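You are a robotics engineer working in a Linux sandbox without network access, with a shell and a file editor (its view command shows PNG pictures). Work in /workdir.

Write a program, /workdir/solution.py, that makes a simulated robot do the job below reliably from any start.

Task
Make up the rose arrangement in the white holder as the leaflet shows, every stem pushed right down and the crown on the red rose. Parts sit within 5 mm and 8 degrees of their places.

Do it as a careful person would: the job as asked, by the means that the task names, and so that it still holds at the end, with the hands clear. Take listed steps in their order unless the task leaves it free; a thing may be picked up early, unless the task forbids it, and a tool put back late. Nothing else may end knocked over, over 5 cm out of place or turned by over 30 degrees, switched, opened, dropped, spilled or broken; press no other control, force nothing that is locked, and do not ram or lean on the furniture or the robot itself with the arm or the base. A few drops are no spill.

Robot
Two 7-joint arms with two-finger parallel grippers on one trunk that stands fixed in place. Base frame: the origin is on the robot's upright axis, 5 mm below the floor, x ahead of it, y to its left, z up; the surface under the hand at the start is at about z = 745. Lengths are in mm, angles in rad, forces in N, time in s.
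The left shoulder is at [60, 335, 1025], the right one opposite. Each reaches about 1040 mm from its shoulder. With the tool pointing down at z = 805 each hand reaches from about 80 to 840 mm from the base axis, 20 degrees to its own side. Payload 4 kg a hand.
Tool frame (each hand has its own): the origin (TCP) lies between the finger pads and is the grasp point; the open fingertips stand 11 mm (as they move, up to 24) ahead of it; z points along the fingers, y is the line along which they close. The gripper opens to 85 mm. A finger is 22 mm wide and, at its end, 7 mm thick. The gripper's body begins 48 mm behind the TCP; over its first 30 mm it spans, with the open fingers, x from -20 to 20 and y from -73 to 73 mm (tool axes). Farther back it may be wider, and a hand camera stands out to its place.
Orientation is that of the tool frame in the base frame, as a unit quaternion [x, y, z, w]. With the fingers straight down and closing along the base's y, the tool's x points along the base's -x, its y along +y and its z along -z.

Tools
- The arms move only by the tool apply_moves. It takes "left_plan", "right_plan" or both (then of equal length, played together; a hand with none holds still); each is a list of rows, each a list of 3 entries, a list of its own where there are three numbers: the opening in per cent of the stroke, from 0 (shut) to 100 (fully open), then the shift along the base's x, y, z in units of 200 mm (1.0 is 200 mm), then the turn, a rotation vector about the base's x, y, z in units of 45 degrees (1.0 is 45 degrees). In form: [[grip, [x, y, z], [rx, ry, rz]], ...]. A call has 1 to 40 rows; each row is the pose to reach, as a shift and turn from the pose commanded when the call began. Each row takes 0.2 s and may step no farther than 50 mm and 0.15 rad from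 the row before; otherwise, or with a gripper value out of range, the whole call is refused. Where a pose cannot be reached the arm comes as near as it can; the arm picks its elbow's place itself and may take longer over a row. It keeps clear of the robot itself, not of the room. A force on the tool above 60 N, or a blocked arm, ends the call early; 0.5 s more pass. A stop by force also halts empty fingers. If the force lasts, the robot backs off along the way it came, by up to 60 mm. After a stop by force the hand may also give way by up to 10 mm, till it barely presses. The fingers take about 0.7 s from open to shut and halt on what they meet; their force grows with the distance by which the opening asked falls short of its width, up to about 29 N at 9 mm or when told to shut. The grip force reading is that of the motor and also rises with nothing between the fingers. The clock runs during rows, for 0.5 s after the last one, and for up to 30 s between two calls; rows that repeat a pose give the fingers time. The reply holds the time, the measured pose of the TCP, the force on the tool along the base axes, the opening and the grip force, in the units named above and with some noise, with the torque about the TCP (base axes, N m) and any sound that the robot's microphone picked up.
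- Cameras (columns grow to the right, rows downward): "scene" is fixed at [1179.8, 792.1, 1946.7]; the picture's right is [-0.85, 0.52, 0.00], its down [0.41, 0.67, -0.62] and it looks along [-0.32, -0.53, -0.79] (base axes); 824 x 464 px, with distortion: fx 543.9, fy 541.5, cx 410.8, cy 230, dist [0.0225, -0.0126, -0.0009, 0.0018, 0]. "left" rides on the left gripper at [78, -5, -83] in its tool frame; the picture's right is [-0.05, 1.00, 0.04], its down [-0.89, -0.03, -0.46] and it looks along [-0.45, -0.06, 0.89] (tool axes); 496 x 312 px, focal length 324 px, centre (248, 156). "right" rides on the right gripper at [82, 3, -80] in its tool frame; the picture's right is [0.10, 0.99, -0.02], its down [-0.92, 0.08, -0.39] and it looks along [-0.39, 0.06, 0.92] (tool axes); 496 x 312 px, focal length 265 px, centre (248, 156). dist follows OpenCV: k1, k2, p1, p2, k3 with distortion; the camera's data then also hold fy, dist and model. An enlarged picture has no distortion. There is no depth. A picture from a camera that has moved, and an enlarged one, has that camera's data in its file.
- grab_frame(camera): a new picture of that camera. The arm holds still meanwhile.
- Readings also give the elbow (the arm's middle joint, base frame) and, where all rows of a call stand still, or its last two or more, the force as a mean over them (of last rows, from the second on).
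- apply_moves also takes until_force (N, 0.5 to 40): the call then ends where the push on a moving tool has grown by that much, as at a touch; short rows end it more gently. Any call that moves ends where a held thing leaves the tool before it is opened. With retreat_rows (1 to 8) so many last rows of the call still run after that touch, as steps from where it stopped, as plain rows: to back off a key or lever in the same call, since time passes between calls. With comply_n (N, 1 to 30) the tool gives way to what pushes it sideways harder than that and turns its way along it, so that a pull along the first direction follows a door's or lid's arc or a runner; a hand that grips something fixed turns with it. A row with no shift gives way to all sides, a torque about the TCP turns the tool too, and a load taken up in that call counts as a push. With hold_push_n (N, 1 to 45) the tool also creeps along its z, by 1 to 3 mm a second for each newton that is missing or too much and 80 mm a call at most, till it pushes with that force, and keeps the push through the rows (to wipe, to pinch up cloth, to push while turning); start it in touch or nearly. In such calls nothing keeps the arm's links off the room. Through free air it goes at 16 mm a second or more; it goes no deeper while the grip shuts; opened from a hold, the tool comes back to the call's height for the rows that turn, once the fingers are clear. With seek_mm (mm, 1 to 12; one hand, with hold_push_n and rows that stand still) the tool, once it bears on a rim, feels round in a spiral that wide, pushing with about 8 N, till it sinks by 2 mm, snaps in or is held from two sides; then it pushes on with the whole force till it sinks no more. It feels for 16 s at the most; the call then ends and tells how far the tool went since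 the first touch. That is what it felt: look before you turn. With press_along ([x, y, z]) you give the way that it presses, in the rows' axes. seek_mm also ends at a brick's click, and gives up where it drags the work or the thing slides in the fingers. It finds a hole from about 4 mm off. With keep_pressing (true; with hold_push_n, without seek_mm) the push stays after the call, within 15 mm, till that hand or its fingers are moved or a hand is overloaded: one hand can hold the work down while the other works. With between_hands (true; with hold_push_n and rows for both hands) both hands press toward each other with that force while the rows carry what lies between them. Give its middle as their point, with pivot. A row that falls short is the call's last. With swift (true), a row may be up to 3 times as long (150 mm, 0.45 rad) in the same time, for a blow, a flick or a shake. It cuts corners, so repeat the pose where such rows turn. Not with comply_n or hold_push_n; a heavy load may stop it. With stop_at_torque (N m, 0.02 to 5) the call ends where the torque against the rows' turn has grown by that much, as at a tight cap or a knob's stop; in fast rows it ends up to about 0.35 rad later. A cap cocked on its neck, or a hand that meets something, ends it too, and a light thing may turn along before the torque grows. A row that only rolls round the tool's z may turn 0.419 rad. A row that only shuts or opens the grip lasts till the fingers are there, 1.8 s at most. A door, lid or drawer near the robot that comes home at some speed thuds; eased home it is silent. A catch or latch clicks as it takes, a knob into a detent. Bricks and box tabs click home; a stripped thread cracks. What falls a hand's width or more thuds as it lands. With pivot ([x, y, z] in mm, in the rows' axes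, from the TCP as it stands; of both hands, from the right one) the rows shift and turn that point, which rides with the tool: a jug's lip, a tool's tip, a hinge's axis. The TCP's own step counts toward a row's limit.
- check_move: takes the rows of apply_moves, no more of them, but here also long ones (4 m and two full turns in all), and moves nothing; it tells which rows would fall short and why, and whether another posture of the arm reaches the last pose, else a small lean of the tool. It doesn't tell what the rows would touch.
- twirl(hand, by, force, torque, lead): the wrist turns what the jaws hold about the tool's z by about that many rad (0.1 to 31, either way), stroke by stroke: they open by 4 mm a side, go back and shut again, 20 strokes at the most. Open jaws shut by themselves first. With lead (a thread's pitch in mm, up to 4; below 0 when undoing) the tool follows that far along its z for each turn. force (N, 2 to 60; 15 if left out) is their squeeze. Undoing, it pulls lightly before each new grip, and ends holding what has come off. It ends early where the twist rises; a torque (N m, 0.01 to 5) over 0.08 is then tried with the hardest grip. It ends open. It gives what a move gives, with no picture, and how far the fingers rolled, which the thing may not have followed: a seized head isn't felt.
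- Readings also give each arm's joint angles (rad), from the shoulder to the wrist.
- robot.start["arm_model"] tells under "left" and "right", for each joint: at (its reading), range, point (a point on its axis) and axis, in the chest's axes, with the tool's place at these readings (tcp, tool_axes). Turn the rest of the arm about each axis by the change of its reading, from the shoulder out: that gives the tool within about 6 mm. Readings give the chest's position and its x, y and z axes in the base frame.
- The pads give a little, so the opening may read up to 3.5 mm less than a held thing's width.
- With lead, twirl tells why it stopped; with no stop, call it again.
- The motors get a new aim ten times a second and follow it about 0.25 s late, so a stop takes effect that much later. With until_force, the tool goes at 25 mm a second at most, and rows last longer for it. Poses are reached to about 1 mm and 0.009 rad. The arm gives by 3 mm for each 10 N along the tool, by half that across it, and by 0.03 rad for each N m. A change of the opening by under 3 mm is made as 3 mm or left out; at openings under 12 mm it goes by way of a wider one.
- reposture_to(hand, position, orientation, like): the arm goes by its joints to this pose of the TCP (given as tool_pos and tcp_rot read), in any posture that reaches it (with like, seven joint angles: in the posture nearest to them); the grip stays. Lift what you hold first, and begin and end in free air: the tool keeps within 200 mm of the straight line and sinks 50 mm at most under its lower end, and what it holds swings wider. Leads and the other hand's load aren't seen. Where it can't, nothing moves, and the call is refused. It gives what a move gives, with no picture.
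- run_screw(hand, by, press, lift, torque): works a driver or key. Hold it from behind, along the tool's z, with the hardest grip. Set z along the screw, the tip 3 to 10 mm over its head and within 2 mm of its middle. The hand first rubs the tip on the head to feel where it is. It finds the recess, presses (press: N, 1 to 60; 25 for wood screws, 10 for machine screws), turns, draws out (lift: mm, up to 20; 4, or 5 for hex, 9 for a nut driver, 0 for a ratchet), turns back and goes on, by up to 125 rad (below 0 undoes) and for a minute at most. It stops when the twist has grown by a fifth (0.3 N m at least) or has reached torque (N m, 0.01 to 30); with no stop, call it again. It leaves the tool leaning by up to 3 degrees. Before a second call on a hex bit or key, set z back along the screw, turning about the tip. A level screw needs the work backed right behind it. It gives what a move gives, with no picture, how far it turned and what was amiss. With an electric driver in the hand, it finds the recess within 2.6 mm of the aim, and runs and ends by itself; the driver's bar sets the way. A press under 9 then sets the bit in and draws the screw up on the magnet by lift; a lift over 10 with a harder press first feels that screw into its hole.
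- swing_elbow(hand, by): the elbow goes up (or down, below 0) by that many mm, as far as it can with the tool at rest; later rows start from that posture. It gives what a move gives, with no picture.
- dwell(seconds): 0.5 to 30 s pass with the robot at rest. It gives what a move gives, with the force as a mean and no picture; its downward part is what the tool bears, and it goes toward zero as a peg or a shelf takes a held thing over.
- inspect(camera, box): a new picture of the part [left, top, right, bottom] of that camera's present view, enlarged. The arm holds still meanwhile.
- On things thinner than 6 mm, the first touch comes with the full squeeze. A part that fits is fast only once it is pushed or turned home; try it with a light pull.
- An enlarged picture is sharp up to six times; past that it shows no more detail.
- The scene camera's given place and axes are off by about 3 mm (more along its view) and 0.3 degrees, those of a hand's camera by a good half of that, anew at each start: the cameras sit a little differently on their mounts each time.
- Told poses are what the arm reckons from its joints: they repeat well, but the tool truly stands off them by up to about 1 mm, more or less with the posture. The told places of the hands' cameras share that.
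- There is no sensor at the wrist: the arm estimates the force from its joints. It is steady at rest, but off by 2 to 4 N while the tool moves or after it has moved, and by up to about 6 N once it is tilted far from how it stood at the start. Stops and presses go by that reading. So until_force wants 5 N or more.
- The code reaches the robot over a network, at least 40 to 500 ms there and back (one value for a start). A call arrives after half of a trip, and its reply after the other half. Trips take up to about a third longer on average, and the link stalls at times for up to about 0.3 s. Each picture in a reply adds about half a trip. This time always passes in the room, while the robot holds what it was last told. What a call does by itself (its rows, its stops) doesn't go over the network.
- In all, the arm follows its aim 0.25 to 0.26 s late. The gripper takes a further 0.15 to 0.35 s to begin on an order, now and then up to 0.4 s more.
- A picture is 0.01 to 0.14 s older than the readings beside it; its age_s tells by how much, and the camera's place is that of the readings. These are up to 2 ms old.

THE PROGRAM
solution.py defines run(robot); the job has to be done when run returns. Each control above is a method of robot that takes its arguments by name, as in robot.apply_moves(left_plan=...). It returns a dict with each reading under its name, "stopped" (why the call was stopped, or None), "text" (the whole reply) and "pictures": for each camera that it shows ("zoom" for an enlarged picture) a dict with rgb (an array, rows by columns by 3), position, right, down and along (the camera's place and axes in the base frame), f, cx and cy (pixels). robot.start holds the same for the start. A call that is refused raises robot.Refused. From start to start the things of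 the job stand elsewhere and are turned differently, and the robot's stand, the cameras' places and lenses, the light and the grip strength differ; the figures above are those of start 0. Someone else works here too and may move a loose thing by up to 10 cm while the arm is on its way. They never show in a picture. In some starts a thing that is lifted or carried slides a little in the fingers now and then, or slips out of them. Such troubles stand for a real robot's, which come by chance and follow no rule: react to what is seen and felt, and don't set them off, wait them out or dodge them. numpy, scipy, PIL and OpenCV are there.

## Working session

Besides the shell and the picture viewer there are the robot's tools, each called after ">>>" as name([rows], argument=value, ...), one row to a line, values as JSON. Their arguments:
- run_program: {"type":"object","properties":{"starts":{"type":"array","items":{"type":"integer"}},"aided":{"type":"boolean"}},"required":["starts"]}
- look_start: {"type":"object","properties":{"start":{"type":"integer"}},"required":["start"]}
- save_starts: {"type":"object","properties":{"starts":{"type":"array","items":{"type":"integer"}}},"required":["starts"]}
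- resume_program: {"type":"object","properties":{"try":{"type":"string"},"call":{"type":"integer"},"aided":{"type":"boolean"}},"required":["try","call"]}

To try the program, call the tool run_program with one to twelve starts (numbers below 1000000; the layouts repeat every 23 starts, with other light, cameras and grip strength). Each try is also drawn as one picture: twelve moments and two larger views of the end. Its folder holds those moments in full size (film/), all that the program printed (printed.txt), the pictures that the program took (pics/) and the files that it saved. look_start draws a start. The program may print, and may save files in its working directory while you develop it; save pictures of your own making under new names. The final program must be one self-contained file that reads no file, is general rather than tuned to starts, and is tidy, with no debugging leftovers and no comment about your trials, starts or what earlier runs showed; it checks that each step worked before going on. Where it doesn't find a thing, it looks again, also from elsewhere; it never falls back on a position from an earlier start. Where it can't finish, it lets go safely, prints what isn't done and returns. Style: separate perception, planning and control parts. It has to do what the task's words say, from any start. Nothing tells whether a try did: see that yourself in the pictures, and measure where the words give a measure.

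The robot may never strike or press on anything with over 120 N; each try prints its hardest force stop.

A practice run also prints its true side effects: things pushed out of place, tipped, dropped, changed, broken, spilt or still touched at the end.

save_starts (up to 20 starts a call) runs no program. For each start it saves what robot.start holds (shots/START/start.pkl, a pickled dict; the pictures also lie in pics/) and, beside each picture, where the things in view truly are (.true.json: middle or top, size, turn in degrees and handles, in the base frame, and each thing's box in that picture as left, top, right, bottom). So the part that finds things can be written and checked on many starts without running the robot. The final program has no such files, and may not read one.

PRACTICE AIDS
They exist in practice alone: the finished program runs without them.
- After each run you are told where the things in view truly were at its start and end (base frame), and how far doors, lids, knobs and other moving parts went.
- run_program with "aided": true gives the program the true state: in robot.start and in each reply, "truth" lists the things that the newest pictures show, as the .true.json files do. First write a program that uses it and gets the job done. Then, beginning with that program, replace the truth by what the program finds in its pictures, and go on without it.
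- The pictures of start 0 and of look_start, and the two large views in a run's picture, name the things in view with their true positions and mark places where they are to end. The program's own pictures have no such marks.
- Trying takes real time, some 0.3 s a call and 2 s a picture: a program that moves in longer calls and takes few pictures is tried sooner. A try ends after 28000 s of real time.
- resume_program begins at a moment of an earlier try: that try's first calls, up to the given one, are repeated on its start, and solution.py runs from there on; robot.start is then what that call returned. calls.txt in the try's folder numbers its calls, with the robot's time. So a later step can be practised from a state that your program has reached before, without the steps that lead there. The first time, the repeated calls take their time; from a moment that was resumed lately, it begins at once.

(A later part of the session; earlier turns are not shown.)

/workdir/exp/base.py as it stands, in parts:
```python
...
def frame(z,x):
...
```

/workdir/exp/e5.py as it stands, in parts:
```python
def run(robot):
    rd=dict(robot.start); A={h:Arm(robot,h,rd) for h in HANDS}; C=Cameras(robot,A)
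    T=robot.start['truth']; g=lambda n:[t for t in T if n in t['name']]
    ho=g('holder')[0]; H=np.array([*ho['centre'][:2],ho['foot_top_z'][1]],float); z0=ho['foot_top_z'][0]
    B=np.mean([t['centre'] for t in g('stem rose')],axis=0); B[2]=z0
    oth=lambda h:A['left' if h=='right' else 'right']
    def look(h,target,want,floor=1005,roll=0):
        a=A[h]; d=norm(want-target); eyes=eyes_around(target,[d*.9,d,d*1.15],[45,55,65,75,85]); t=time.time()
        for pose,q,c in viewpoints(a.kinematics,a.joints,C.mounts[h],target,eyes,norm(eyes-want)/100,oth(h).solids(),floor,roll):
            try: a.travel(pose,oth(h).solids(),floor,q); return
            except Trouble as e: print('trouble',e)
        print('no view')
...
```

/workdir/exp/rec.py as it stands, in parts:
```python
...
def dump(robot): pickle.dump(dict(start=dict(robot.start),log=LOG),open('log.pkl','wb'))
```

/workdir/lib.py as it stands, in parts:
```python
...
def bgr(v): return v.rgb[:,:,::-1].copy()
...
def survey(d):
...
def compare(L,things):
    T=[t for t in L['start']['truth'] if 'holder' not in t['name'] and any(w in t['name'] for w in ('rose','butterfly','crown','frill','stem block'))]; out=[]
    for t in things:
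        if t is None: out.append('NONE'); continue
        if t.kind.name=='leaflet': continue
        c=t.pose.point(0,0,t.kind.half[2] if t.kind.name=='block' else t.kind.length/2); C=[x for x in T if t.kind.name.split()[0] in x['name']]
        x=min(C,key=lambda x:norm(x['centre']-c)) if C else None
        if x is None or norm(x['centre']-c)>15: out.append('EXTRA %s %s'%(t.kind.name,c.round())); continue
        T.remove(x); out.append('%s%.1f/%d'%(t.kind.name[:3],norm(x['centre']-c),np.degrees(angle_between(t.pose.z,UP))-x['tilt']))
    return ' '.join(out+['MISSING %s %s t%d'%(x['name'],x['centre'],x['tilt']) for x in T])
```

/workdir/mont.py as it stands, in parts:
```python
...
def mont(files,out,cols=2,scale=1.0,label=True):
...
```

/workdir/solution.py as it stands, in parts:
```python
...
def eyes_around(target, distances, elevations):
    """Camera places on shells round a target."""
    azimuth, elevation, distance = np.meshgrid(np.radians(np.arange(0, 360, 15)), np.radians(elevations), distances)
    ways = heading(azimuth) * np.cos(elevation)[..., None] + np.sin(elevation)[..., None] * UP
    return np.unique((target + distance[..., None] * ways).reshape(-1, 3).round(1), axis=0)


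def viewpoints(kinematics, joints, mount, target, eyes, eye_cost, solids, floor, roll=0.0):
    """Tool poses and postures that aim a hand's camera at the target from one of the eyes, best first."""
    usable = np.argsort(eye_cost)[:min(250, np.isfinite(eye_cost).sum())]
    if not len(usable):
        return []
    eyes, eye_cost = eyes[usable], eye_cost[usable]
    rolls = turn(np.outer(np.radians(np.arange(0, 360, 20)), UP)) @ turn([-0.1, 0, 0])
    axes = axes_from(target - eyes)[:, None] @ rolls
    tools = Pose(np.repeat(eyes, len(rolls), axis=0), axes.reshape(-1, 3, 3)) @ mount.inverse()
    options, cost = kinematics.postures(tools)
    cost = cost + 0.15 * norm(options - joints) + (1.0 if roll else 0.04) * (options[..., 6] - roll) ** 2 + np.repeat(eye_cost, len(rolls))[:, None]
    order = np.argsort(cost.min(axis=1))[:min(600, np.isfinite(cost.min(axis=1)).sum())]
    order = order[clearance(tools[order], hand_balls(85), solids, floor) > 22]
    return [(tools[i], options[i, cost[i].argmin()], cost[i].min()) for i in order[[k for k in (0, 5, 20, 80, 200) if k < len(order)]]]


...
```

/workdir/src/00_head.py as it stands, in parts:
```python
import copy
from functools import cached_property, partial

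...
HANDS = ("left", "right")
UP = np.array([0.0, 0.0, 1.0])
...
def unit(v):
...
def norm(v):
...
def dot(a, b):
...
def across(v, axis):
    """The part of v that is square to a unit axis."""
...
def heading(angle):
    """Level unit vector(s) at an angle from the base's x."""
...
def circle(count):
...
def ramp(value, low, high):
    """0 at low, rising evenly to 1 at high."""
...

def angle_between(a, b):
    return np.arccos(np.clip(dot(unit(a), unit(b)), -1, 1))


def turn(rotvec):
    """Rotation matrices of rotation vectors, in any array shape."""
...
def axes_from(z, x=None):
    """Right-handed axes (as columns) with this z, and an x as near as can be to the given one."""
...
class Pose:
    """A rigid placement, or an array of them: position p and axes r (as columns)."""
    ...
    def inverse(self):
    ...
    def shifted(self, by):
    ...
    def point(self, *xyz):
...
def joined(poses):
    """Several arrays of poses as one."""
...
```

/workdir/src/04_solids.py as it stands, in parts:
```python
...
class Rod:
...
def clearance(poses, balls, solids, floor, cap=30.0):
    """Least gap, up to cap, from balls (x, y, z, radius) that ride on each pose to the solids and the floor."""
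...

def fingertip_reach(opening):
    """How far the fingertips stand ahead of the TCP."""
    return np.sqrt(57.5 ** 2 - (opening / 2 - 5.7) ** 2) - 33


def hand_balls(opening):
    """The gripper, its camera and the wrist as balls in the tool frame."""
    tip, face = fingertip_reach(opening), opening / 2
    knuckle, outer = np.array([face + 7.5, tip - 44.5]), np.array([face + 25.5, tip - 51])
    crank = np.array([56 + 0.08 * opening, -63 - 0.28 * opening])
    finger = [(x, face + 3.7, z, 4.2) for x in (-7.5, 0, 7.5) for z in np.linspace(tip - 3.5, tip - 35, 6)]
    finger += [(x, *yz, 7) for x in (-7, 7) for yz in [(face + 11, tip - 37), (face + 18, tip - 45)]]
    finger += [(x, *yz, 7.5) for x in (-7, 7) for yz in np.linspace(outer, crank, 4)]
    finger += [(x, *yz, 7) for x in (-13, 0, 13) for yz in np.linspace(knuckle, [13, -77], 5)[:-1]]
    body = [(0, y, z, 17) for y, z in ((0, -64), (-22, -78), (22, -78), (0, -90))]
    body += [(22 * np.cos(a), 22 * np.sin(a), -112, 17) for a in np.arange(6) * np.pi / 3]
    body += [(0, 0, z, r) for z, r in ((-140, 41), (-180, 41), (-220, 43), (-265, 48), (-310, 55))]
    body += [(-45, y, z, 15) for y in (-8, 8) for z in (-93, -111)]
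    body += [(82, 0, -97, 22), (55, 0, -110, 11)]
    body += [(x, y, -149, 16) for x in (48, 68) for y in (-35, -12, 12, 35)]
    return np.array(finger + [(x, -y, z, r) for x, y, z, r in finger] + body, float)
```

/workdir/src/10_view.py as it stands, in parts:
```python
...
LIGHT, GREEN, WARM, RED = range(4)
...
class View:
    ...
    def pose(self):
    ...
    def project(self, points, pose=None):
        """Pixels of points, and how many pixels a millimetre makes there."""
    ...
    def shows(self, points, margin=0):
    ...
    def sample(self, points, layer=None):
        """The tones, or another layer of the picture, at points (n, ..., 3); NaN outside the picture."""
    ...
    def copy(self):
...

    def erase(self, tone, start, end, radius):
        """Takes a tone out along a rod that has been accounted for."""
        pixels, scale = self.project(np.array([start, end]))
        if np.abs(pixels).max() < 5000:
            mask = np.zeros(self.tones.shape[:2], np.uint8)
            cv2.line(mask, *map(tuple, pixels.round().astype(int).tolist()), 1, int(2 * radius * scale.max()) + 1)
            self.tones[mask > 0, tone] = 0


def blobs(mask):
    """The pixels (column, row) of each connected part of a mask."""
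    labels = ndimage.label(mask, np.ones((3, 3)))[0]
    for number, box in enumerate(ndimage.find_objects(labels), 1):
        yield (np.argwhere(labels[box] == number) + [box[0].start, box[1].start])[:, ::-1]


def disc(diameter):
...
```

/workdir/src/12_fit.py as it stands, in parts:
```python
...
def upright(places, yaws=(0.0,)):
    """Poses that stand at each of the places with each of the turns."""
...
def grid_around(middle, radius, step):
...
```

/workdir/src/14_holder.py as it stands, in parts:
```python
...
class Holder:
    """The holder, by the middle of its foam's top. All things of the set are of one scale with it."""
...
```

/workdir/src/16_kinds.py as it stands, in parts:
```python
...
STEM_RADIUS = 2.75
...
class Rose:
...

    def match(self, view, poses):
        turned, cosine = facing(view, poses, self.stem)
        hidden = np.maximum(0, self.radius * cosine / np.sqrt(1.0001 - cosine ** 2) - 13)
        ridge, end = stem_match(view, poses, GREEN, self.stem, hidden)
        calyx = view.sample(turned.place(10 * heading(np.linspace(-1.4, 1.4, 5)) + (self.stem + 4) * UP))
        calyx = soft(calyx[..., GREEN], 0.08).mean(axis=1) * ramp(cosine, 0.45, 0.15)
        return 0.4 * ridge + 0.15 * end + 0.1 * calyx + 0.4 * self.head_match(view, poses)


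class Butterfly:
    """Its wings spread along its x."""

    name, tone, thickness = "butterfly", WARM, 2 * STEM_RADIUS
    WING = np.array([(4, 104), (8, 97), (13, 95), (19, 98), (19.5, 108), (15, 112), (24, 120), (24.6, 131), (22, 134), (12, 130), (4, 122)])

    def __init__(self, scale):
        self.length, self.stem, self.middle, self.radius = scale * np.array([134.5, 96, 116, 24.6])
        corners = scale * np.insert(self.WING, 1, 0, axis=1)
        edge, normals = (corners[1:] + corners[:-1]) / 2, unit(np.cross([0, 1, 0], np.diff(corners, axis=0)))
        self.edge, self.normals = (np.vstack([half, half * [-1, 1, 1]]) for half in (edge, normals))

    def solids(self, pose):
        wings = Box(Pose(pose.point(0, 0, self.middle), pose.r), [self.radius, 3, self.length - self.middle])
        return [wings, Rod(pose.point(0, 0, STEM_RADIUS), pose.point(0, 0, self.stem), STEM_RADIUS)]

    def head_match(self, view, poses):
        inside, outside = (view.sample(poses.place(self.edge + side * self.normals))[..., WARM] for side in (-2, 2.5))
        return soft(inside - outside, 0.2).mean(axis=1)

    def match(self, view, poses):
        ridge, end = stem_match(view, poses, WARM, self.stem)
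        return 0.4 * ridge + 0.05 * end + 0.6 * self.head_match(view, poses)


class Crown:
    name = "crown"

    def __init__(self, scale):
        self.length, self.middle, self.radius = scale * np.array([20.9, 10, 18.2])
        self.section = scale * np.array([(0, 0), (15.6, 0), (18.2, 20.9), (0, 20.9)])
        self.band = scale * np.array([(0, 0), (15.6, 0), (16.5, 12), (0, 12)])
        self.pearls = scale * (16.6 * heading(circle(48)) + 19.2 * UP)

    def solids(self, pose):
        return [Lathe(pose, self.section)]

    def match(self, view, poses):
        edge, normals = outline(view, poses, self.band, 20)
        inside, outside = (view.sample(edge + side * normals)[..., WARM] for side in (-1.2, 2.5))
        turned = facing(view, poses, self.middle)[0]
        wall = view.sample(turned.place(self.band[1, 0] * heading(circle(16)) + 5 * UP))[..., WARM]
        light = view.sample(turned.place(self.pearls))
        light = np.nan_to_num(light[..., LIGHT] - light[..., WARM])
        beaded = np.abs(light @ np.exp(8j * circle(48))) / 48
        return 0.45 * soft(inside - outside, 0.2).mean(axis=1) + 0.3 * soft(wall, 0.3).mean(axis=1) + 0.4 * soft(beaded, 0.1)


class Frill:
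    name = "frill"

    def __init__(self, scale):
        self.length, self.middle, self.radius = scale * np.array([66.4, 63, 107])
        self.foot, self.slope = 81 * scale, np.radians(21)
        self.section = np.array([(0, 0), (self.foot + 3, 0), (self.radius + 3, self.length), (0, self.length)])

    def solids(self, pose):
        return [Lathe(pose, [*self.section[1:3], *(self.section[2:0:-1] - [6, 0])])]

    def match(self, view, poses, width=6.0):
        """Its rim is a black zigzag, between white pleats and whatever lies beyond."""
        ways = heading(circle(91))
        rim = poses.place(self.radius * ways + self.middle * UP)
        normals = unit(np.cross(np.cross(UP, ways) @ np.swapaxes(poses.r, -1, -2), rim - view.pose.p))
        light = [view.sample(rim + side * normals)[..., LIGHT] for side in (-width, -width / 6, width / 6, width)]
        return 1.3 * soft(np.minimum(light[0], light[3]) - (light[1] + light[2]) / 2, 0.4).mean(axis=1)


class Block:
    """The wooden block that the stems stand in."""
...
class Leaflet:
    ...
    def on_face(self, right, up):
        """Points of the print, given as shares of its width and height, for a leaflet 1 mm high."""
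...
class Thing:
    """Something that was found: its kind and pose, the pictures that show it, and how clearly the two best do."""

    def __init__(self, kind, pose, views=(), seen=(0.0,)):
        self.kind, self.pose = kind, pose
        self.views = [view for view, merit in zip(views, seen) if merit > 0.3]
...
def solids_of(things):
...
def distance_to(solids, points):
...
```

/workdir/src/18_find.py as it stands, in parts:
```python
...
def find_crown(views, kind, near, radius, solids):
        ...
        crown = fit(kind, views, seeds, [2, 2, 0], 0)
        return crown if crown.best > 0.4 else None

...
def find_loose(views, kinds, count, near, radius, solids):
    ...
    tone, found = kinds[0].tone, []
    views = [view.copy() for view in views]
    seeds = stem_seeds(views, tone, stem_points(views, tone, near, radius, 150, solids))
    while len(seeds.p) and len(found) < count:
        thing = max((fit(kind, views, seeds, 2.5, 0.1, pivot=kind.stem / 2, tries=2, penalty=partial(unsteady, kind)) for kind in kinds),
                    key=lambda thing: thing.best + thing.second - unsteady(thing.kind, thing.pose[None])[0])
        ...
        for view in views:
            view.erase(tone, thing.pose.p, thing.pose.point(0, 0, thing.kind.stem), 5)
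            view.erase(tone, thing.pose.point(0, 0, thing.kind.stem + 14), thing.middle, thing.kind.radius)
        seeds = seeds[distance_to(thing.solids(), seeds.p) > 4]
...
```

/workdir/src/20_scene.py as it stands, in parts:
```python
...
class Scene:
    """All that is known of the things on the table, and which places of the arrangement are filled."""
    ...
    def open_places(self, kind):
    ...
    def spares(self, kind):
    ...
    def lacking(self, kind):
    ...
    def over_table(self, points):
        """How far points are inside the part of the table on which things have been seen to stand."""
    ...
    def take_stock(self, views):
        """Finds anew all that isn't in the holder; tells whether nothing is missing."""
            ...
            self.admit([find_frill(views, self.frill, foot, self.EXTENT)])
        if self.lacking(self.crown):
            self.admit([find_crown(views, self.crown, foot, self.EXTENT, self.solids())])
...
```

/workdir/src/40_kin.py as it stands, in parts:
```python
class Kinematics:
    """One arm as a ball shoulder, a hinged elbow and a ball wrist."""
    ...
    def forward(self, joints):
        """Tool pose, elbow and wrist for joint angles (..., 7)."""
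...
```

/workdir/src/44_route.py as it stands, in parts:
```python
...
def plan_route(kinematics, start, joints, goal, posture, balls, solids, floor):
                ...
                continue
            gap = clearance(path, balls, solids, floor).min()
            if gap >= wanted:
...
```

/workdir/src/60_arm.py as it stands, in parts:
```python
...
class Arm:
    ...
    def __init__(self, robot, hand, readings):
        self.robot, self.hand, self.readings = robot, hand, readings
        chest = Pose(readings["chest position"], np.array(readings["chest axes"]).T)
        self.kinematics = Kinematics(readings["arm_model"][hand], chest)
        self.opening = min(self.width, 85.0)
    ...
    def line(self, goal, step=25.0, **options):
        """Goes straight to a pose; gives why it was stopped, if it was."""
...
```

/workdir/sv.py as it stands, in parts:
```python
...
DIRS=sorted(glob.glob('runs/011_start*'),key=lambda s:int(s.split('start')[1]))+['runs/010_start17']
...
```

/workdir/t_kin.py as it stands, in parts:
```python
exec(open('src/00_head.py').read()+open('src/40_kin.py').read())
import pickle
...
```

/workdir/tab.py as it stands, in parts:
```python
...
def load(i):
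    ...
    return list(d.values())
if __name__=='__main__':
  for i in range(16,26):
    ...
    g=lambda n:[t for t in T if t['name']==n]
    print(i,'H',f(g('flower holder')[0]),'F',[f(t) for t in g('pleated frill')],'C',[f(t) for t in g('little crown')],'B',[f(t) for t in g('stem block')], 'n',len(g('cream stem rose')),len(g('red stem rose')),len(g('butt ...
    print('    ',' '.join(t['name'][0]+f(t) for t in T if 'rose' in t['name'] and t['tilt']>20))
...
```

View /workdir/viz/a.png

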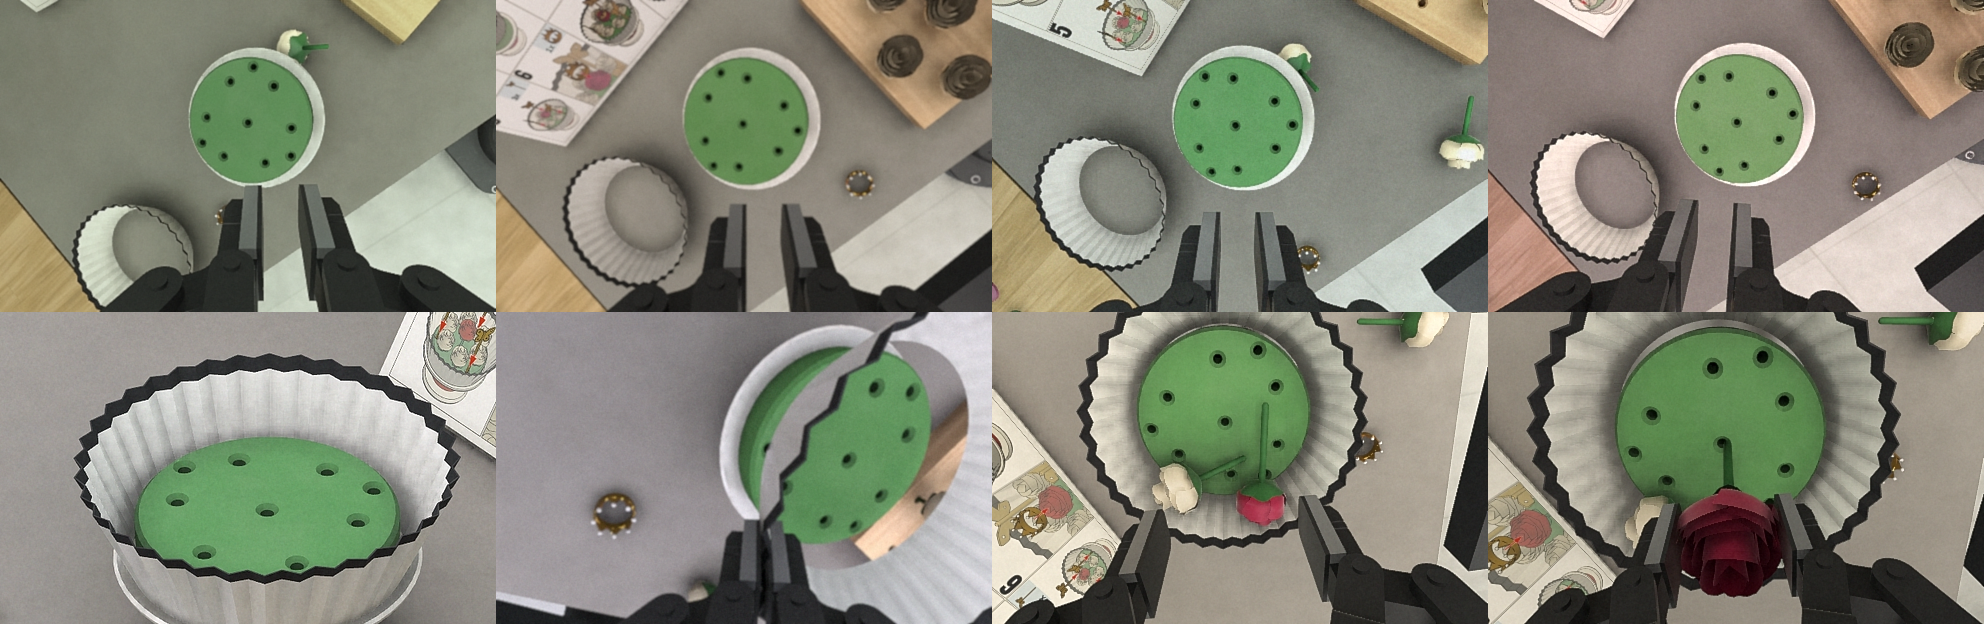

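```bash
cd /workdir && python3 - <<'EOF'
s=open('src/16_kinds.py').read()
s=s.replace("[66.4, 63, 107]","[66.4, 63, 106]").replace("(light[1] + light[2]) / 2, 0.4)","(light[1] + light[2]) / 2, 0.25)")
s=s.replace('''    def match(self, view, poses):
        def tones(right, up):''','''    def blank(self, view, pose):
        """Takes the printed roses and butterflies out of a picture."""
        height = pose.p[2] - self.table
        for up in (0.22, 0.68):
            for tone in (GREEN, WARM):
                view.erase(tone, *pose.place(height * self.on_face([0.13, 0.87], up)), 0.14 * height)

    def match(self, view, poses):
        def tones(right, up):''')
s=s.replace('''    name = "crown"
''','''    name, tone, stem = "crown", WARM, 0
''').replace('''    name = "frill"
''','''    name, tone, stem = "frill", LIGHT, 0
''')
open('src/16_kinds.py','w').write(s)
s=open('src/20_scene.py').read()
s=s.replace('''        if self.lacking(self.crown):''','''        views = [view.copy() for view in views]
        for view in views if self.leaflet else []:
            self.leaflet.kind.blank(view, self.leaflet.pose)
        if self.lacking(self.crown):''')
open('src/20_scene.py','w').write(s)

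s=open('src/04_solids.py').read()
i=s.index('def fingertip_reach')
open('src/04_solids.py','w').write(s[:i].rstrip('\n')+'\n')
h=s[i:].replace('''    return np.array(finger + [(x, -y, z, r) for x, y, z, r in finger] + body, float)''','''    return np.vstack([finger, np.multiply(finger, [1, -1, 1, 1]), np.add(body, [0, 0, 0, 5])])''')
k=open('src/40_kin.py').read()
k='''

# ---------------------------------------------------------------- Planning: the arms' reach and routes

'''+h+k+'''
    def solids(self, joints, spare):
        """The arm in a posture as an obstacle."""
        tool, elbow, wrist = self.forward(joints)
        rods = [(self.shoulder, elbow, 48), (elbow, wrist, 45), (wrist, tool.point(0, 0, -110), 45),
                (tool.point(0, -50, -60), tool.point(0, 50, -60), 20), (tool.point(0, -20, -10), tool.point(0, 20, -10), 22),
                (tool.point(62, 0, -150), tool.point(80, 0, -97), 32)]
        return [Rod(a, b, radius + spare) for a, b, radius in rods]

    def forearm_gap(self, joints, solids, floor):
        _, elbow, wrist = self.forward(joints)
        balls = np.array([(0, 0, z, 55) for z in np.linspace(0, self.fore, 6)])
        return clearance(Pose(wrist, axes_from(elbow - wrist)), balls, solids, floor)
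'''
open('src/40_kin.py','w').write(k)
s=open('src/44_route.py').read()
s=s.replace("gap = clearance(path, balls, solids, floor).min()","gap = min(clearance(path, balls, solids, floor).min(), kinematics.forearm_gap(postures[2:], solids, floor).min() + 15)")
open('src/44_route.py','w').write(s)
EOF
cat > src/46_viewpoints.py <<'EOF'


# ---------------------------------------------------------------- Planning: where to look from

def sight_is_free(eyes, targets, solids, spare=12.0):
    """Whether nothing stands between eyes and targets, leaving out the last bit before the target."""
    steps = spare + (norm(eyes - targets)[..., None] - spare) * np.linspace(0, 1, 40) ** 2
    points = np.asarray(targets)[..., None, :] + steps[..., None] * unit(eyes - targets)[..., None, :]
    return distance_to(solids, points).min(axis=-1) > 2


def backdrop_is_free(eyes, targets, solids):
    return sight_is_free(targets + 500 * unit(targets - eyes), targets, solids)


def eyes_around(target, distances, elevations):
    """Camera places on shells round a target."""
    azimuth, elevation, distance = np.meshgrid(circle(24), np.radians(elevations), distances)
    ways = heading(azimuth) * np.cos(elevation)[..., None] + np.sin(elevation)[..., None] * UP
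    return np.unique((target + distance[..., None] * ways).reshape(-1, 3).round(1), axis=0)


def viewpoints(kinematics, joints, mount, balls, target, eyes, eye_cost, solids, floor, roll=0.0):
    """Tool poses and postures that aim a hand's camera at the target from one of the eyes, best first."""
    eye_cost = np.where(norm(eyes - kinematics.shoulder) < 900, eye_cost, np.inf)
    usable = cheapest(eye_cost, 200)
    if not len(usable):
        return []
    rolls = turn(np.outer(circle(18), UP)) @ turn([-0.12, 0, 0])
    axes = axes_from(target - eyes[usable])[:, None] @ rolls
    tools = Pose(np.repeat(eyes[usable], len(rolls), axis=0), axes.reshape(-1, 3, 3)) @ mount.inverse()
    options, cost = kinematics.postures(tools)
    cost += 0.15 * norm(options - joints) + (1.0 if roll else 0.04) * (options[..., 6] - roll) ** 2
    order = cheapest(cost.min(axis=1) + np.repeat(eye_cost[usable], len(rolls)), 700)
    postures = options[order, cost[order].argmin(axis=1)]
    if len(order):
        clear = (clearance(tools[order], balls, solids, floor) > 25) & (kinematics.forearm_gap(postures, solids, floor) > 10)
        order, postures = order[clear], postures[clear]
    return [(tools[order[k]], postures[k]) for k in (0, 5, 20, 80, 200) if k < len(order)]


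def resting_poses(kinematics, work, eye):
    """Poses and postures out to an arm's own side, those first that are far from the work and don't hide it from an eye."""
    ways = heading(kinematics.side * np.linspace(0.6, 1.9, 6))
    poses = Pose(kinematics.shoulder + 380 * ways + 110 * UP, axes_from(-UP, ways))
    options, cost = kinematics.postures(poses)
    postures = options[np.arange(len(ways)), cost.argmin(axis=1)]
    arms = [kinematics.solids(posture, 15) for posture in postures]
    cost = [3 * np.mean(~sight_is_free(eye, work, arm)) + 3 * ramp(norm(across(work - place, UP)).min(), 450, 150) + 0.05 * k
            for k, (arm, place) in enumerate(zip(arms, poses.p))]
    return [(poses[k], postures[k]) for k in np.argsort(cost)]
EOF
cat > src/48_grasps.py <<'EOF'


# ---------------------------------------------------------------- Planning: grasps and transfers

APPROACH = 60.0


class Grip:
    """A way to take a kind of part, as tool poses in the part's frame that lean by various angles about the closing line."""

    def __init__(self, point, closing, along, depth, width, play, leans, best, turns, seats=True, cost=0.0):
        leans = np.radians(leans)
        axes = axes_from(along, np.cross(closing, along)) @ turn(np.outer(-leans, [0, 1, 0]))
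        self.holds = Pose(point - (fingertip_reach(width) - depth) * axes[..., 2], axes)
        self.costs = cost + 1.5 * np.abs(leans - np.radians(best))
        self.width, self.opening, self.seats = width, width + 2 * play, seats
        self.release = width + min(2 * play, 6 if width > 20 else 12)
        self.spins = upright(np.zeros((1, 3)), circle(turns))


def grips(kind):
    """A positive lean tips the part's lower end towards the hand's camera. Some grips serve only to move a part."""
    x, y = np.eye(3)[:2]
    if isinstance(kind, Frill):
        down, normal = turn(kind.slope * y) @ -UP, turn(kind.slope * y) @ x
        return [Grip(kind.radius * x + kind.middle * UP, side * normal, down, 22, 4, 12, range(-30, 31, 15), 0, 36) for side in (1, -1)]
    if isinstance(kind, Crown):
        return [Grip(0.65 * kind.length * UP, y, -UP, 8, 2 * kind.radius, 9, range(-30, 31, 10), 0, 24)]
    if isinstance(kind, Butterfly):
        return [Grip(kind.middle * UP, y, -UP, 12, kind.thickness, 9, range(-50, 51, 10), 10, 2),
                Grip((kind.length - 9) * UP, x, -UP, 11, 2 * kind.radius, 5, range(-50, 51, 10), 0, 2, cost=1)]
    head = [Grip(kind.middle * UP, y, -UP, 11, kind.thickness, play, range(-65, 76, 10), 18, 36, cost=cost)
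            for play, cost in ((6.5, 0), (3.5, 1.5))]
    return head + [Grip(kind.middle * UP, y, -UP, 11, kind.thickness, 5, [*range(-125, -70, 15), *range(80, 126, 15)], 90, 36, False),
                   Grip((kind.stem - 18) * UP, y, -UP, 6, 2 * STEM_RADIUS, 8, range(75, 286, 15), 180, 24, False, 1)]


def part_balls(kind):
    """A part as balls in its own frame."""
    if isinstance(kind, Frill):
        rings = [(kind.foot + 1, 5, 5, 40), ((kind.foot + kind.radius) / 2, kind.middle / 2, 5, 30), (kind.radius, kind.middle, 5, 40)]
    elif isinstance(kind, Crown):
        rings = [(kind.radius - 7, 5, 5, 10), (kind.radius - 5, kind.length - 5, 5, 10)]
    else:
        rings = [(0, height, STEM_RADIUS, 1) for height in np.linspace(STEM_RADIUS, kind.stem, 8)]
        if isinstance(kind, Rose):
            rings += [(kind.radius - 12, kind.middle, 12, 8), (0, kind.length - 11, 11, 1)]
        else:
            rings += [(kind.radius - 4, kind.length - 4, 4, 2), (kind.radius - 9, kind.stem + 4, 4, 2)]
    return np.array([(*(out * heading(angle) + height * UP), size) for out, height, size, count in rings for angle in circle(count)])


class Reach:
    """The best tool poses of an arm for each hold: those in reach, with room for the hand on its way in and out."""

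    def __init__(self, kinematics, tools, opening, rise, solids, floor, extra=0.0, least=1.2):
        options, cost = kinematics.postures(tools)
        back = -APPROACH * tools.z
        for shift in (back, rise):
            nearby, awkward = kinematics.postures(tools.shifted(shift))
            cost = np.where(np.abs(nearby - options).max(axis=-1) < 1.2, np.maximum(cost, awkward), np.inf)
        self.tools = tools
        self.postures = np.take_along_axis(options, cost.argmin(axis=-1)[..., None, None], axis=-2)[..., 0, :]
        self.cost = cost.min(axis=-1) + extra
        gaps, balls = np.full(self.cost.shape, 8.0), hand_balls(opening)
        for shift in (0, back / 4, back / 2, back, rise / 4, rise / 2, rise):
            alive = np.isfinite(self.cost) & (gaps > least)
            gaps[alive] = np.minimum(gaps[alive], clearance(tools.shifted(shift)[alive], balls, solids, floor, 8))
        self.cost += np.where(gaps > least, 3 * ramp(gaps, 6, 1) ** 2, np.inf)
        alive = np.isfinite(self.cost)
        if alive.any():
            self.cost[alive] += np.where(kinematics.forearm_gap(self.postures[alive], solids, floor) > 10, 0, np.inf)


def spun(parts, spins, holds):
    """Tool poses (hold, part and spin) for each hold on each of the parts in each of its like turns."""
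    return joined([parts[:, None] @ spins])[None] @ holds[:, None]


def way_out(thing, scene):
    """The shift that lifts a part off its place: straight up unless something overhangs it."""
    if thing.stands:
        return 55 * unit(thing.pose.z + UP)
    ways = np.vstack([UP] + [unit(heading(circle(12)) * lean + UP) for lean in (0.4, 1, 2.5)])
    path = thing.pose.shifted(ways[:, None] * np.linspace(18, 70, 6)[:, None])
    gaps = clearance(path, part_balls(thing.kind), scene.solids(thing), -np.inf, 4).min(axis=1)
    return 60 * ways[np.argmax(gaps + 2 * ways[:, 2])]


@dataclass
class Pick:
    cost: float
    hand: str
    thing: Thing
    grip: Grip
    tool: Pose
    posture: np.ndarray
    rise: np.ndarray
    direct: bool


@dataclass
class Put:
    tool: Pose
    posture: np.ndarray
    place: object = None
    short: float = 0.0


class Planner:
    """Chooses which hand takes which part how, and where it puts it."""

    def __init__(self, scene, kinematics):
        self.scene, self.kinematics = scene, kinematics
        self.failed = {hand: [] for hand in HANDS}

    def _distrust(self, hand, tools):
        """A cost on tool poses like those that have gone wrong."""
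        return sum(1.5 * (norm(tools.p - bad.p) < 15) * ramp(dot(tools.x, bad.x) + dot(tools.z, bad.z), 1.6, 2) for bad in self.failed[hand])

    def _seatings(self, hand, kind, grip, holds):
        """Ways to seat a part, which may be let go short of home once its stem is well in; and their (place, short)."""
        scene = self.scene
        choices = [(place, short) for place in scene.open_places(kind) for short in ((0, 12, 24) if kind.stem else (0,))]
        seats = joined([scene.seat(place).shifted(short * UP) for place, short in choices])
        choices = [choice for choice in choices for _ in grip.spins.p]
        tools = spun(seats, grip.spins, holds)
        extra = np.array([(short > 0) + short / 20 for _, short in choices]) + self._distrust(hand, tools)
        return Reach(self.kinematics[hand], tools, grip.release, 80 * UP, scene.solids(), scene.table, extra, 2), choices

    def _takings(self, hand, thing, grip, rise):
        tools = spun(thing.pose[None], grip.spins, grip.holds)
        extra = grip.costs[:, None] + self._distrust(hand, tools) + 2 * np.abs(tools.y[..., 2]) * bool(thing.kind.stem)
        return Reach(self.kinematics[hand], tools, grip.opening, rise, self.scene.solids(thing), self.scene.table, extra)

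    def pick(self, things, hand_costs):
        """The best grasp on one of the things that lets it be seated; failing that, one that lets it be laid down anew."""
        kind, picks = things[0].kind, []
        rises = [way_out(thing, self.scene) for thing in things]
        for grip in grips(kind):
            if any(pick.cost < grip.costs.min() + (3 if grip.seats else 12) for pick in picks):
                break
            for hand, hand_cost in hand_costs.items():
                takings = [self._takings(hand, thing, grip, rise) for thing, rise in zip(things, rises)]
                useful = np.any([np.isfinite(taking.cost).any(axis=1) for taking in takings], axis=0)
                onward = np.full(len(useful), np.inf)
                if grip.seats and useful.any():
                    onward[useful] = self._seatings(hand, kind, grip, grip.holds[useful])[0].cost.min(axis=1)
                for thing, rise, taking in zip(things, rises, takings):
                    aside = np.inf if thing.stands else 12 + 4 * (1 + taking.tools.z[..., 2])
                    cost = taking.cost + np.minimum(onward[:, None], aside) + hand_cost + 2 * thing.stands
                    best = np.unravel_index(cost.argmin(), cost.shape)
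                    picks.append(Pick(cost[best], hand, thing, grip, taking.tools[best], taking.postures[best], rise,
                                      np.isfinite(onward[best[0]])))
        best = min(picks, key=lambda pick: pick.cost)
        return best if np.isfinite(best.cost) else None

    def seat(self, hand, joints, kind, grip, hold):
        """Where and how to seat a part that is held so."""
        reach, choices = self._seatings(hand, kind, grip, hold[None])
        cost = reach.cost[0] + 0.15 * norm(reach.postures[0] - joints)
        best = cost.argmin()
        return Put(reach.tools[0, best], reach.postures[0, best], *choices[best]) if np.isfinite(cost[best]) else None

    def lay_down(self, hand, joints, kind, grip, hold):
        """Where and how to put a held part on a free spot of the table, well placed for being taken again."""
        scene, kinematics = self.scene, self.kinematics[hand]
        spots = grid_around(scene.foot, 450, 25)
        room = np.min([distance_to(scene.solids(), spots + height * UP) for height in (20, 70, 120)], axis=0) - kind.radius
        shoulders = np.array([arm.shoulder for arm in self.kinematics.values()])
        spans = norm(across(spots[:, None] - shoulders, UP))
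        spot_cost = (np.where(room > 25, 4 * ramp(room, 90, 25), np.inf) + 8 * ramp(scene.over_table(spots), 45, -45)
                     + np.abs(spans - 560).min(axis=1) / 100 + ramp(spans[:, HANDS.index(hand)], 620, 900) * 5)
        chosen = cheapest(spot_cost, 8)
        if not len(chosen):
            return None
        rests = upright(spots[chosen], circle(12) if kind.stem else [0])
        extra = np.repeat(spot_cost[chosen], len(rests.p) // len(chosen))
        if kind.stem:
            rests = rests @ Pose([-kind.middle, 0, kind.thickness / 2], turn([0, np.pi / 2, 0]))
            takers = np.repeat(shoulders[np.abs(spans[chosen] - 560).argmin(axis=1)], 12, axis=0)
            extra = extra + 4 * (1 - dot(rests.z, unit(across(takers - rests.p, UP))))
        reach = Reach(kinematics, spun(rests, grip.spins, hold[None]), grip.opening, 60 * UP, scene.solids(), scene.table - 2,
                      np.repeat(extra, len(grip.spins.p)))
        best = np.argmin(reach.cost[0] + 0.1 * norm(reach.postures[0] - joints) + 3 * np.abs(reach.tools.y[0, :, 2]))
        return Put(reach.tools[0, best], reach.postures[0, best]) if np.isfinite(reach.cost[0, best]) else None

    def station(self, hand, start, put, kind, hold, balls, mount, eye):
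        """A pose and posture close to a put, where the hand's own camera and an eye see the held part against a plain ground."""
        scene, kinematics = self.scene, self.kinematics[hand]
        ring = np.vstack([np.zeros(3)] + [radius * heading(circle(18)) for radius in (90, 140, 190)])
        tips = np.vstack([scene.holder.top + ring + height * UP for height in (50, 90, 130)])
        tools = put.tool.shifted(tips - (put.tool @ hold.inverse()).p)
        options, cost = kinematics.postures(tools)
        cost = cost + 0.5 * norm(options - put.posture)
        postures, cost = options[np.arange(len(tips)), cost.argmin(axis=1)], cost.min(axis=1)
        cost += np.where(clearance(tools, balls, scene.solids(), scene.table) > 22, 0, np.inf)
        cost += 6 * ramp(scene.over_table(tips), 50, -40) + (norm(tools.p - put.tool.p) + 0.3 * norm(tools.p - start.p)) / 200
        marks = tips + np.array([0, 0.4 * kind.length])[:, None, None] * UP
        if kind.tone != LIGHT:
            alike = solids_of(thing for thing in scene.fixtures + scene.loose if kind.tone == WARM or thing is not scene.block)
            for eyes, weight in (((tools @ mount).p, 3), (eye, 1)):
                cost += weight * np.mean(~backdrop_is_free(eyes, marks, scene.holder.solids()), axis=0)
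                cost += weight * np.mean(~backdrop_is_free(eyes, marks, alike), axis=0) / 3
        for k in cheapest(cost, 40):
            cost[k] -= 1.5 * sight_is_free(eye, marks[:, k], kinematics.solids(postures[k], 5)).all()
        best = cost.argmin()
        return (tools[best], postures[best]) if np.isfinite(cost[best]) else (put.tool.shifted(130 * UP), put.posture)
EOF
python3 - <<'EOF'
s=open('/workdir/src/00_head.py').read()
s=s.replace("from functools","from dataclasses import dataclass\nfrom functools").replace('''def angle_between''','''def cheapest(cost, count):
    """Indices of the lowest finite costs, the lowest first."""
    return np.argsort(cost)[:min(count, np.isfinite(cost).sum())]


def angle_between''')
open('/workdir/src/00_head.py','w').write(s)
EOF
cat > t_plan.py <<'EOF'
from lib import *
import tab
def scene_of(i):
    T=tab.load(i); g=lambda n:[t for t in T if n in t['name']]; ho=g('holder')[0]; s=ho['size'][0]/180
    H=Holder(np.array([*ho['centre'][:2],ho['foot_top_z'][1]],float)); H.scale=s; H.yaw=np.radians(ho['yaw']); S=Scene(H)
    for t in g('stem block'): S.block=Thing(Block(s),Pose([*t['centre'][:2],S.table],turn(np.radians(t['yaw'])*UP)))
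    for n,k in (('frill',S.frill),('cream',S.cream),('red stem',S.red),('butterfly',S.butterfly),('crown',S.crown)):
        for t in g(n):
            R=turn(np.radians(t['yaw'])*UP)
            if t['tilt']>20: R=R@turn([np.radians(t['tilt']),0,0])
            th=Thing(k,Pose(np.array(t['centre'])-R[:,2]*k.length/2,R)); th.stands=bool(k.stem) and t['tilt']<20; S.loose.append(th)
    S.ground=np.vstack([S.ground]+[t.middle for t in S.loose]); return S
def play(S,st,name):
    chest=Pose(st['chest position'],np.array(st['chest axes']).T); K={h:Kinematics(st['arm_model'][h],chest) for h in HANDS}; P=Planner(S,K); out=[]; t0=time.time(); last='left'
    for kind in S.steps:
        n=0
        while S.open_places(kind) and S.spares(kind):
            n+=1; p=P.pick(S.spares(kind),{h:.7*(h!=last) for h in HANDS})
            if p is None or n>12: out.append('FAIL '+kind.name+str([(t.middle.round(),t.pose.z) for t in S.spares(kind)])); break
            last=p.hand; hold=p.thing.pose.inverse()@p.tool; S.loose.remove(p.thing); g=np.degrees(np.arctan2(-hold.r[2,0],-hold.r[2,2]))
            if p.direct:
                put=P.seat(p.hand,p.posture,kind,p.grip,hold); S.seated[put.place]=Thing(kind,S.seat(put.place))
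                out.append('%s%s%s%d/%d(%.0f)'%(p.hand[0].upper(),kind.name[:2],'' if p.thing.stands else '_',round(g),put.short,p.cost))
            else:
                put=P.lay_down(p.hand,p.posture,kind,p.grip,hold)
                if put is None: out.append('NOLAY'); break
                S.loose.append(Thing(kind,put.tool@hold.inverse())); out.append('%sLAY%d,w%d'%(p.hand[0].upper(),g,p.grip.width))
        if kind is S.red and S.open_places(kind): break
    print(name,round(time.time()-t0),' '.join(out),flush=True)
if __name__=='__main__':
  import os
  for d in DIRS:
    if len(sys.argv)>1 and d.split('start')[1] not in sys.argv[1:]: continue
    L,V,H=survey(d); S=Scene(H)
    W=[v for v in V if v.camera!='scene' and abs(v.f-L['start']['pictures'][v.camera]['f'])<1]+V[-1:]
    S.take_stock(W); c=compare(L,S.loose+[S.block]); print(c[c.find('EXTRA'):] if 'EXTRA' in c else '',c[c.find('MISS'):] if 'MISS' in c else ''); play(S,L['start'],d)
EOF
python3 t_plan.py 0 1 3 7 8 9 > /tmp/a.txt 2>&1 & python3 t_plan.py 10 12 14 16 17 18 21; wait; cat /tmp/a.txt
```

```text
 
runs/011_start10 27 Lfr_0/0(0) Lcr_-55/0(2) Lcr15/0(2) Lcr15/0(2) Lcr15/0(2) Lcr15/0(2) Rcr_-55/24(6) RLAY95,w46 LLAY95,w46 LLAY95,w46 LLAY95,w46 LLAY95,w46 LLAY95,w46 LLAY95,w46 LLAY95,w46 LLAY95,w46 LLAY95,w46 LLAY95,w46 LLAY95,w46 FAIL red rose[(array([673., 275., 761.]), array([-1., -0., -0.]))]
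 
runs/011_start12 22 Lfr_0/0(0) Lcr_35/0(2) Lcr_35/0(2) Lcr15/0(2) Lcr15/0(2) Lcr_55/24(4) LLAY-105,w5 LLAY95,w44 LLAY94,w44 LLAY94,w44 LLAY94,w44 LLAY94,w44 LLAY94,w44 FAIL cream rose[(array([702., 353., 762.]), array([-1.,  0.,  0.]))] Lre_-55/0(3) Lbu10/0(2) Lbu10/0(2) Lbu10/0(2) Lcr_0/0(0)
 MISSING cream stem rose [670.0, 356.0, 770.0] t102
runs/011_start14 18 Lfr_0/0(0) Lcr_25/0(1) Lcr15/0(2) Lcr15/0(2) Lcr15/0(2) NOLAY Lre15/0(2) Lbu10/0(2) Lbu10/0(2) Lbu10/0(2) Lcr_10/0(0)
EXTRA block [580. 120. 769.] 
runs/011_start16 21 Lfr_0/0(0) Lcr_35/0(1) Lcr15/0(2) Lcr15/0(2) Lcr15/0(2) Lcr_65/24(5) LLAY95,w45 Lcr_25/0(2) Lre15/0(2) Lbu20/0(3) Lbu-10/0(3) Lbu-10/0(3) Lcr_0/0(0)
 
runs/011_start18 23 Lfr_0/0(0) Rcr_35/0(1) Rcr_-55/0(2) Rcr15/0(2) Rcr15/0(2) Rcr15/0(2) RLAY119,w5 RLAY125,w47 RLAY125,w47 RLAY124,w47 RLAY124,w47 RLAY124,w47 RLAY124,w47 FAIL cream rose[(array([525., -47., 767.]), array([ 0., -1.,  0.]))] Rre_45/0(1) Rbu10/0(2) Rbu10/0(3) Rbu-20/0(4) Rcr_-10/0(0)
 
runs/011_start21 12 Lfr_0/0(0) Lcr_25/0(0) Rcr_25/0(2) Rcr15/0(2) Rcr15/0(2) Rcr25/0(2) FAIL cream rose[(array([ 649., -181.,  760.]), array([ 0.62, -0.78, -0.03]))] Rre25/0(2) Rbu10/0(2) Rbu20/0(3) Rbu40/0(4) Rcr_-20/0(1)
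 
runs/010_start17 14 Lfr_0/0(0) Lcr_25/0(0) Lcr_25/0(0) Lcr_25/0(1) Lcr15/0(2) Lcr15/0(2) RLAY25,w46 Lcr_25/0(3) Lre_25/0(1) Rbu40/0(4) Rbu-40/0(4) Lbu-30/0(5) Lcr_20/0(1)
 
runs/011_start0 15 Lfr_0/0(0) Rcr_35/0(2) Rcr15/0(2) Rcr15/0(2) Rcr25/0(2) Rcr_55/24(3) NOLAY Rre25/0(2) Rbu20/0(2) Rbu20/0(2) Rbu-30/0(4) Lcr_-10/0(1)
 
runs/011_start1 32 Lfr_0/0(0) Lcr_15/0(0) Lcr15/0(2) Lcr15/0(2) Lcr15/0(2) Lcr15/0(2) Lcr_55/24(4) Lre_25/0(1) Lbu10/0(2) Lbu10/0(2) Lbu20/0(2) Lcr_0/0(0)
 
runs/011_start3 24 Lfr_0/0(0) Lcr15/0(2) Lcr15/0(2) Lcr15/0(2) Lcr15/0(2) Lcr15/0(2) Lcr_55/24(4) Lre_35/0(1) Lbu10/0(2) Lbu10/0(2) Lbu10/0(2) Lcr_0/0(1)
 
runs/011_start7 18 Lfr_0/0(0) Lcr15/0(2) Lcr15/0(2) Lcr15/0(2) Lcr_65/24(4) Lcr_65/24(6) FAIL cream rose[(array([682.,  21., 762.]), array([-0.79,  0.5 ,  0.35]))] Lre_45/0(1) Rbu30/0(4) Rbu30/0(3) Rbu-50/0(4) Lcr_-10/0(1)
 
runs/011_start8 21 Lfr_0/0(0) Lcr15/0(2) Lcr_-55/0(2) Lcr15/0(2) Lcr15/0(2) RLAY95,w46 Rcr_45/24(3) RLAY-150,w5 Lcr_55/24(4) Lre15/0(2) Lbu10/0(2) Lbu10/0(2) Lbu10/0(2) Lcr_0/0(0)
 
runs/011_start9 15 Lfr_0/0(0) Lcr_35/0(1) Lcr15/0(2) Lcr15/0(2) Lcr15/0(2) Rcr_65/24(5) RLAY95,w45 Lcr_45/24(4) Lre15/0(2) Rbu30/0(3) Rbu40/0(3) Rbu-10/0(3) Lcr_-10/0(1)
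```

```bash
cd /workdir && rm -f viz/a.png && python3 - <<'EOF'
s=open('src/16_kinds.py').read()
i=s.index('    def blank('); j=s.index('    def match(self, view, poses):\n        def tones')
s=s[:i]+'''    def blank(self, views, pose):
        """Takes the print's green out of the pictures: the spots of the face that most of them show as green."""
        spots = pose.place((pose.p[2] - self.table) * self.on_face(*np.mgrid[0:1:120j, 0:1:90j]))
        greens = np.array([view.sample(spots, cv2.dilate(view.tones[..., GREEN], disc(3))) for view in views])
        printed = spots[np.sum(greens > 0.07, axis=0) > np.maximum(1, 0.45 * np.isfinite(greens).sum(axis=0))]
        for view in views:
            view.erase(GREEN, printed, 3)

'''+s[j:]
open('src/16_kinds.py','w').write(s)
s=open('src/10_view.py').read()
i=s.index('    def erase('); j=s.index('\n\ndef blobs')
s=s[:i]+'''    def erase(self, tone, points, radius):
        """Takes a tone out round points that have been accounted for."""
        mask = np.zeros(self.tones.shape[:2], np.uint8)
        for pixel, scale in zip(*self.project(points[self.shows(points, -20)])):
            cv2.circle(mask, (round(pixel[0]), round(pixel[1])), int(radius * scale) + 1, 1, -1)
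        self.tones[mask > 0, tone] = 0
'''+s[j:]
open('src/10_view.py','w').write(s)
s=open('src/20_scene.py').read()
s=s.replace('''        for view in views if self.leaflet else []:
            self.leaflet.kind.blank(view, self.leaflet.pose)''','''        if self.leaflet:
            self.leaflet.kind.blank(views, self.leaflet.pose)''')
open('src/20_scene.py','w').write(s)
s=open('src/18_find.py').read()
s=s.replace('''            view.erase(tone, thing.pose.p, thing.pose.point(0, 0, thing.kind.stem), 5)
            view.erase(tone, thing.pose.point(0, 0, thing.kind.stem + 14), thing.middle, thing.kind.radius)''','''            view.erase(tone, np.linspace(thing.pose.p, thing.middle, 30), 4.5)
            view.erase(tone, thing.pose.point(0, 0, thing.kind.stem + 15)[None], thing.kind.radius)''').replace("crown if crown.best > 0.4 else","crown if crown.best > 0.45 and crown.second > 0.3 else")
open('src/18_find.py','w').write(s)
EOF
cat > mkscenes.py <<'EOF'
from lib import *
import lib
for d in DIRS:
    if d.split('start')[1] not in sys.argv[1:]: continue
    L,V,H=survey(d); S=Scene(H)
    W=[v for v in V if v.camera!='scene' and abs(v.f-L['start']['pictures'][v.camera]['f'])<1]+V[-1:]
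    S.take_stock(W); c=compare(L,S.loose+[S.block]); print(d,c[c.find('EXTRA'):] if 'EXTRA' in c else '',c[c.find('MISS'):] if 'MISS' in c else '')
    for t in S.loose+S.fixtures: t.views=[]
    pickle.dump((S,{k:v for k,v in L['start'].items() if k!='pictures'}),open('scenes/%s.pkl'%d.split('start')[1],'wb'))
EOF
mkdir -p scenes; python3 mkscenes.py 0 1 3 7 8 9 > /tmp/a.txt 2>&1 & python3 mkscenes.py 10 12 14 16 17 18 21; wait; cat /tmp/a.txt
cat > t.py <<'EOF'
from lib import *
ims=[]
for n in (0,7,8,9,14,17,18,21):
    S,st=pickle.load(open(f'scenes/{n}.pkl','rb')); chest=Pose(st['chest position'],np.array(st['chest axes']).T); K={h:Kinematics(st['arm_model'][h],chest) for h in HANDS}; P=Planner(S,K)
    L,V,H=survey([d for d in DIRS if d.endswith('start%d'%n)][0])
    for t in S.spares(S.cream)+S.spares(S.red):
        if t.stands or norm((t.middle-S.foot)[:2])>150: continue
        o=[]
        for fr in (0,1):
            S.seated={'frill':Thing(S.frill,S.seat('frill'))} if fr else {}
            p=P.pick([t],{'left':0,'right':0}); o.append(p and (round(p.cost),round(p.grip.width),p.tool.z.round(2)))
        print(n,t.middle.round(),'r head %d tip %d'%(norm((t.middle-S.foot)[:2]),norm((t.pose.p-S.foot)[:2])),t.pose.z,o)
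        v=max([v for v in V if v.tag=='block'],key=lambda v:t.kind.match(v,t.pose[None])[0]); px=v.project(t.middle)[0].astype(int)
        ims.append(cv2.resize(cv2.getRectSubPix(bgr(v),(120,120),(int(px[0]),int(px[1]))),None,fx=2,fy=2))
mont(ims,'viz/a.png',5,1)
EOF
python3 t.py
```

```text
runs/011_start10  
runs/011_start12  
runs/011_start14  MISSING cream stem rose [274.0, 208.0, 765.0] t90 MISSING cream stem rose [670.0, 356.0, 770.0] t102
runs/011_start16 EXTRA block [580. 120. 769.] 
runs/011_start18  
runs/011_start21  
runs/010_start17  
runs/011_start0  
runs/011_start1  
runs/011_start3  
runs/011_start7  
runs/011_start8  
runs/011_start9  
0 [674. -44. 767.] r head 104 tip 125 [ 0.71  0.02 -0.7 ] [(14, 6, array([ 0.51,  0.01, -0.86])), (14, 6, array([ 0.71,  0.02, -0.7 ]))]
7 [682.  21. 762.] r head 123 tip 166 [-0.79  0.5   0.35] [(18, 6, array([ 0.01,  0.18, -0.98])), None]
8 [556. 335. 767.] r head 99 tip 103 [ 0.7  -0.13 -0.71] [(18, 6, array([ 0.9 ,  0.22, -0.39])), (19, 6, array([ 0.83,  0.31, -0.46]))]
14 [558. 419. 766.] r head 145 tip 193 [-0.36  0.63 -0.68] [(13, 46, array([-0.1 , -0.2 , -0.97])), (14, 6, array([-0.17,  0.24, -0.96]))]
21 [601. -60. 762.] r head 140 tip 103 [-0.59  0.81 -0.01] [(1, 47, array([ 0.55, -0.73, -0.42])), (1, 47, array([ 0.55, -0.73, -0.42]))]
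21 [ 649. -181.  760.] r head 133 tip 140 [ 0.62 -0.78 -0.03] [None, None]
```

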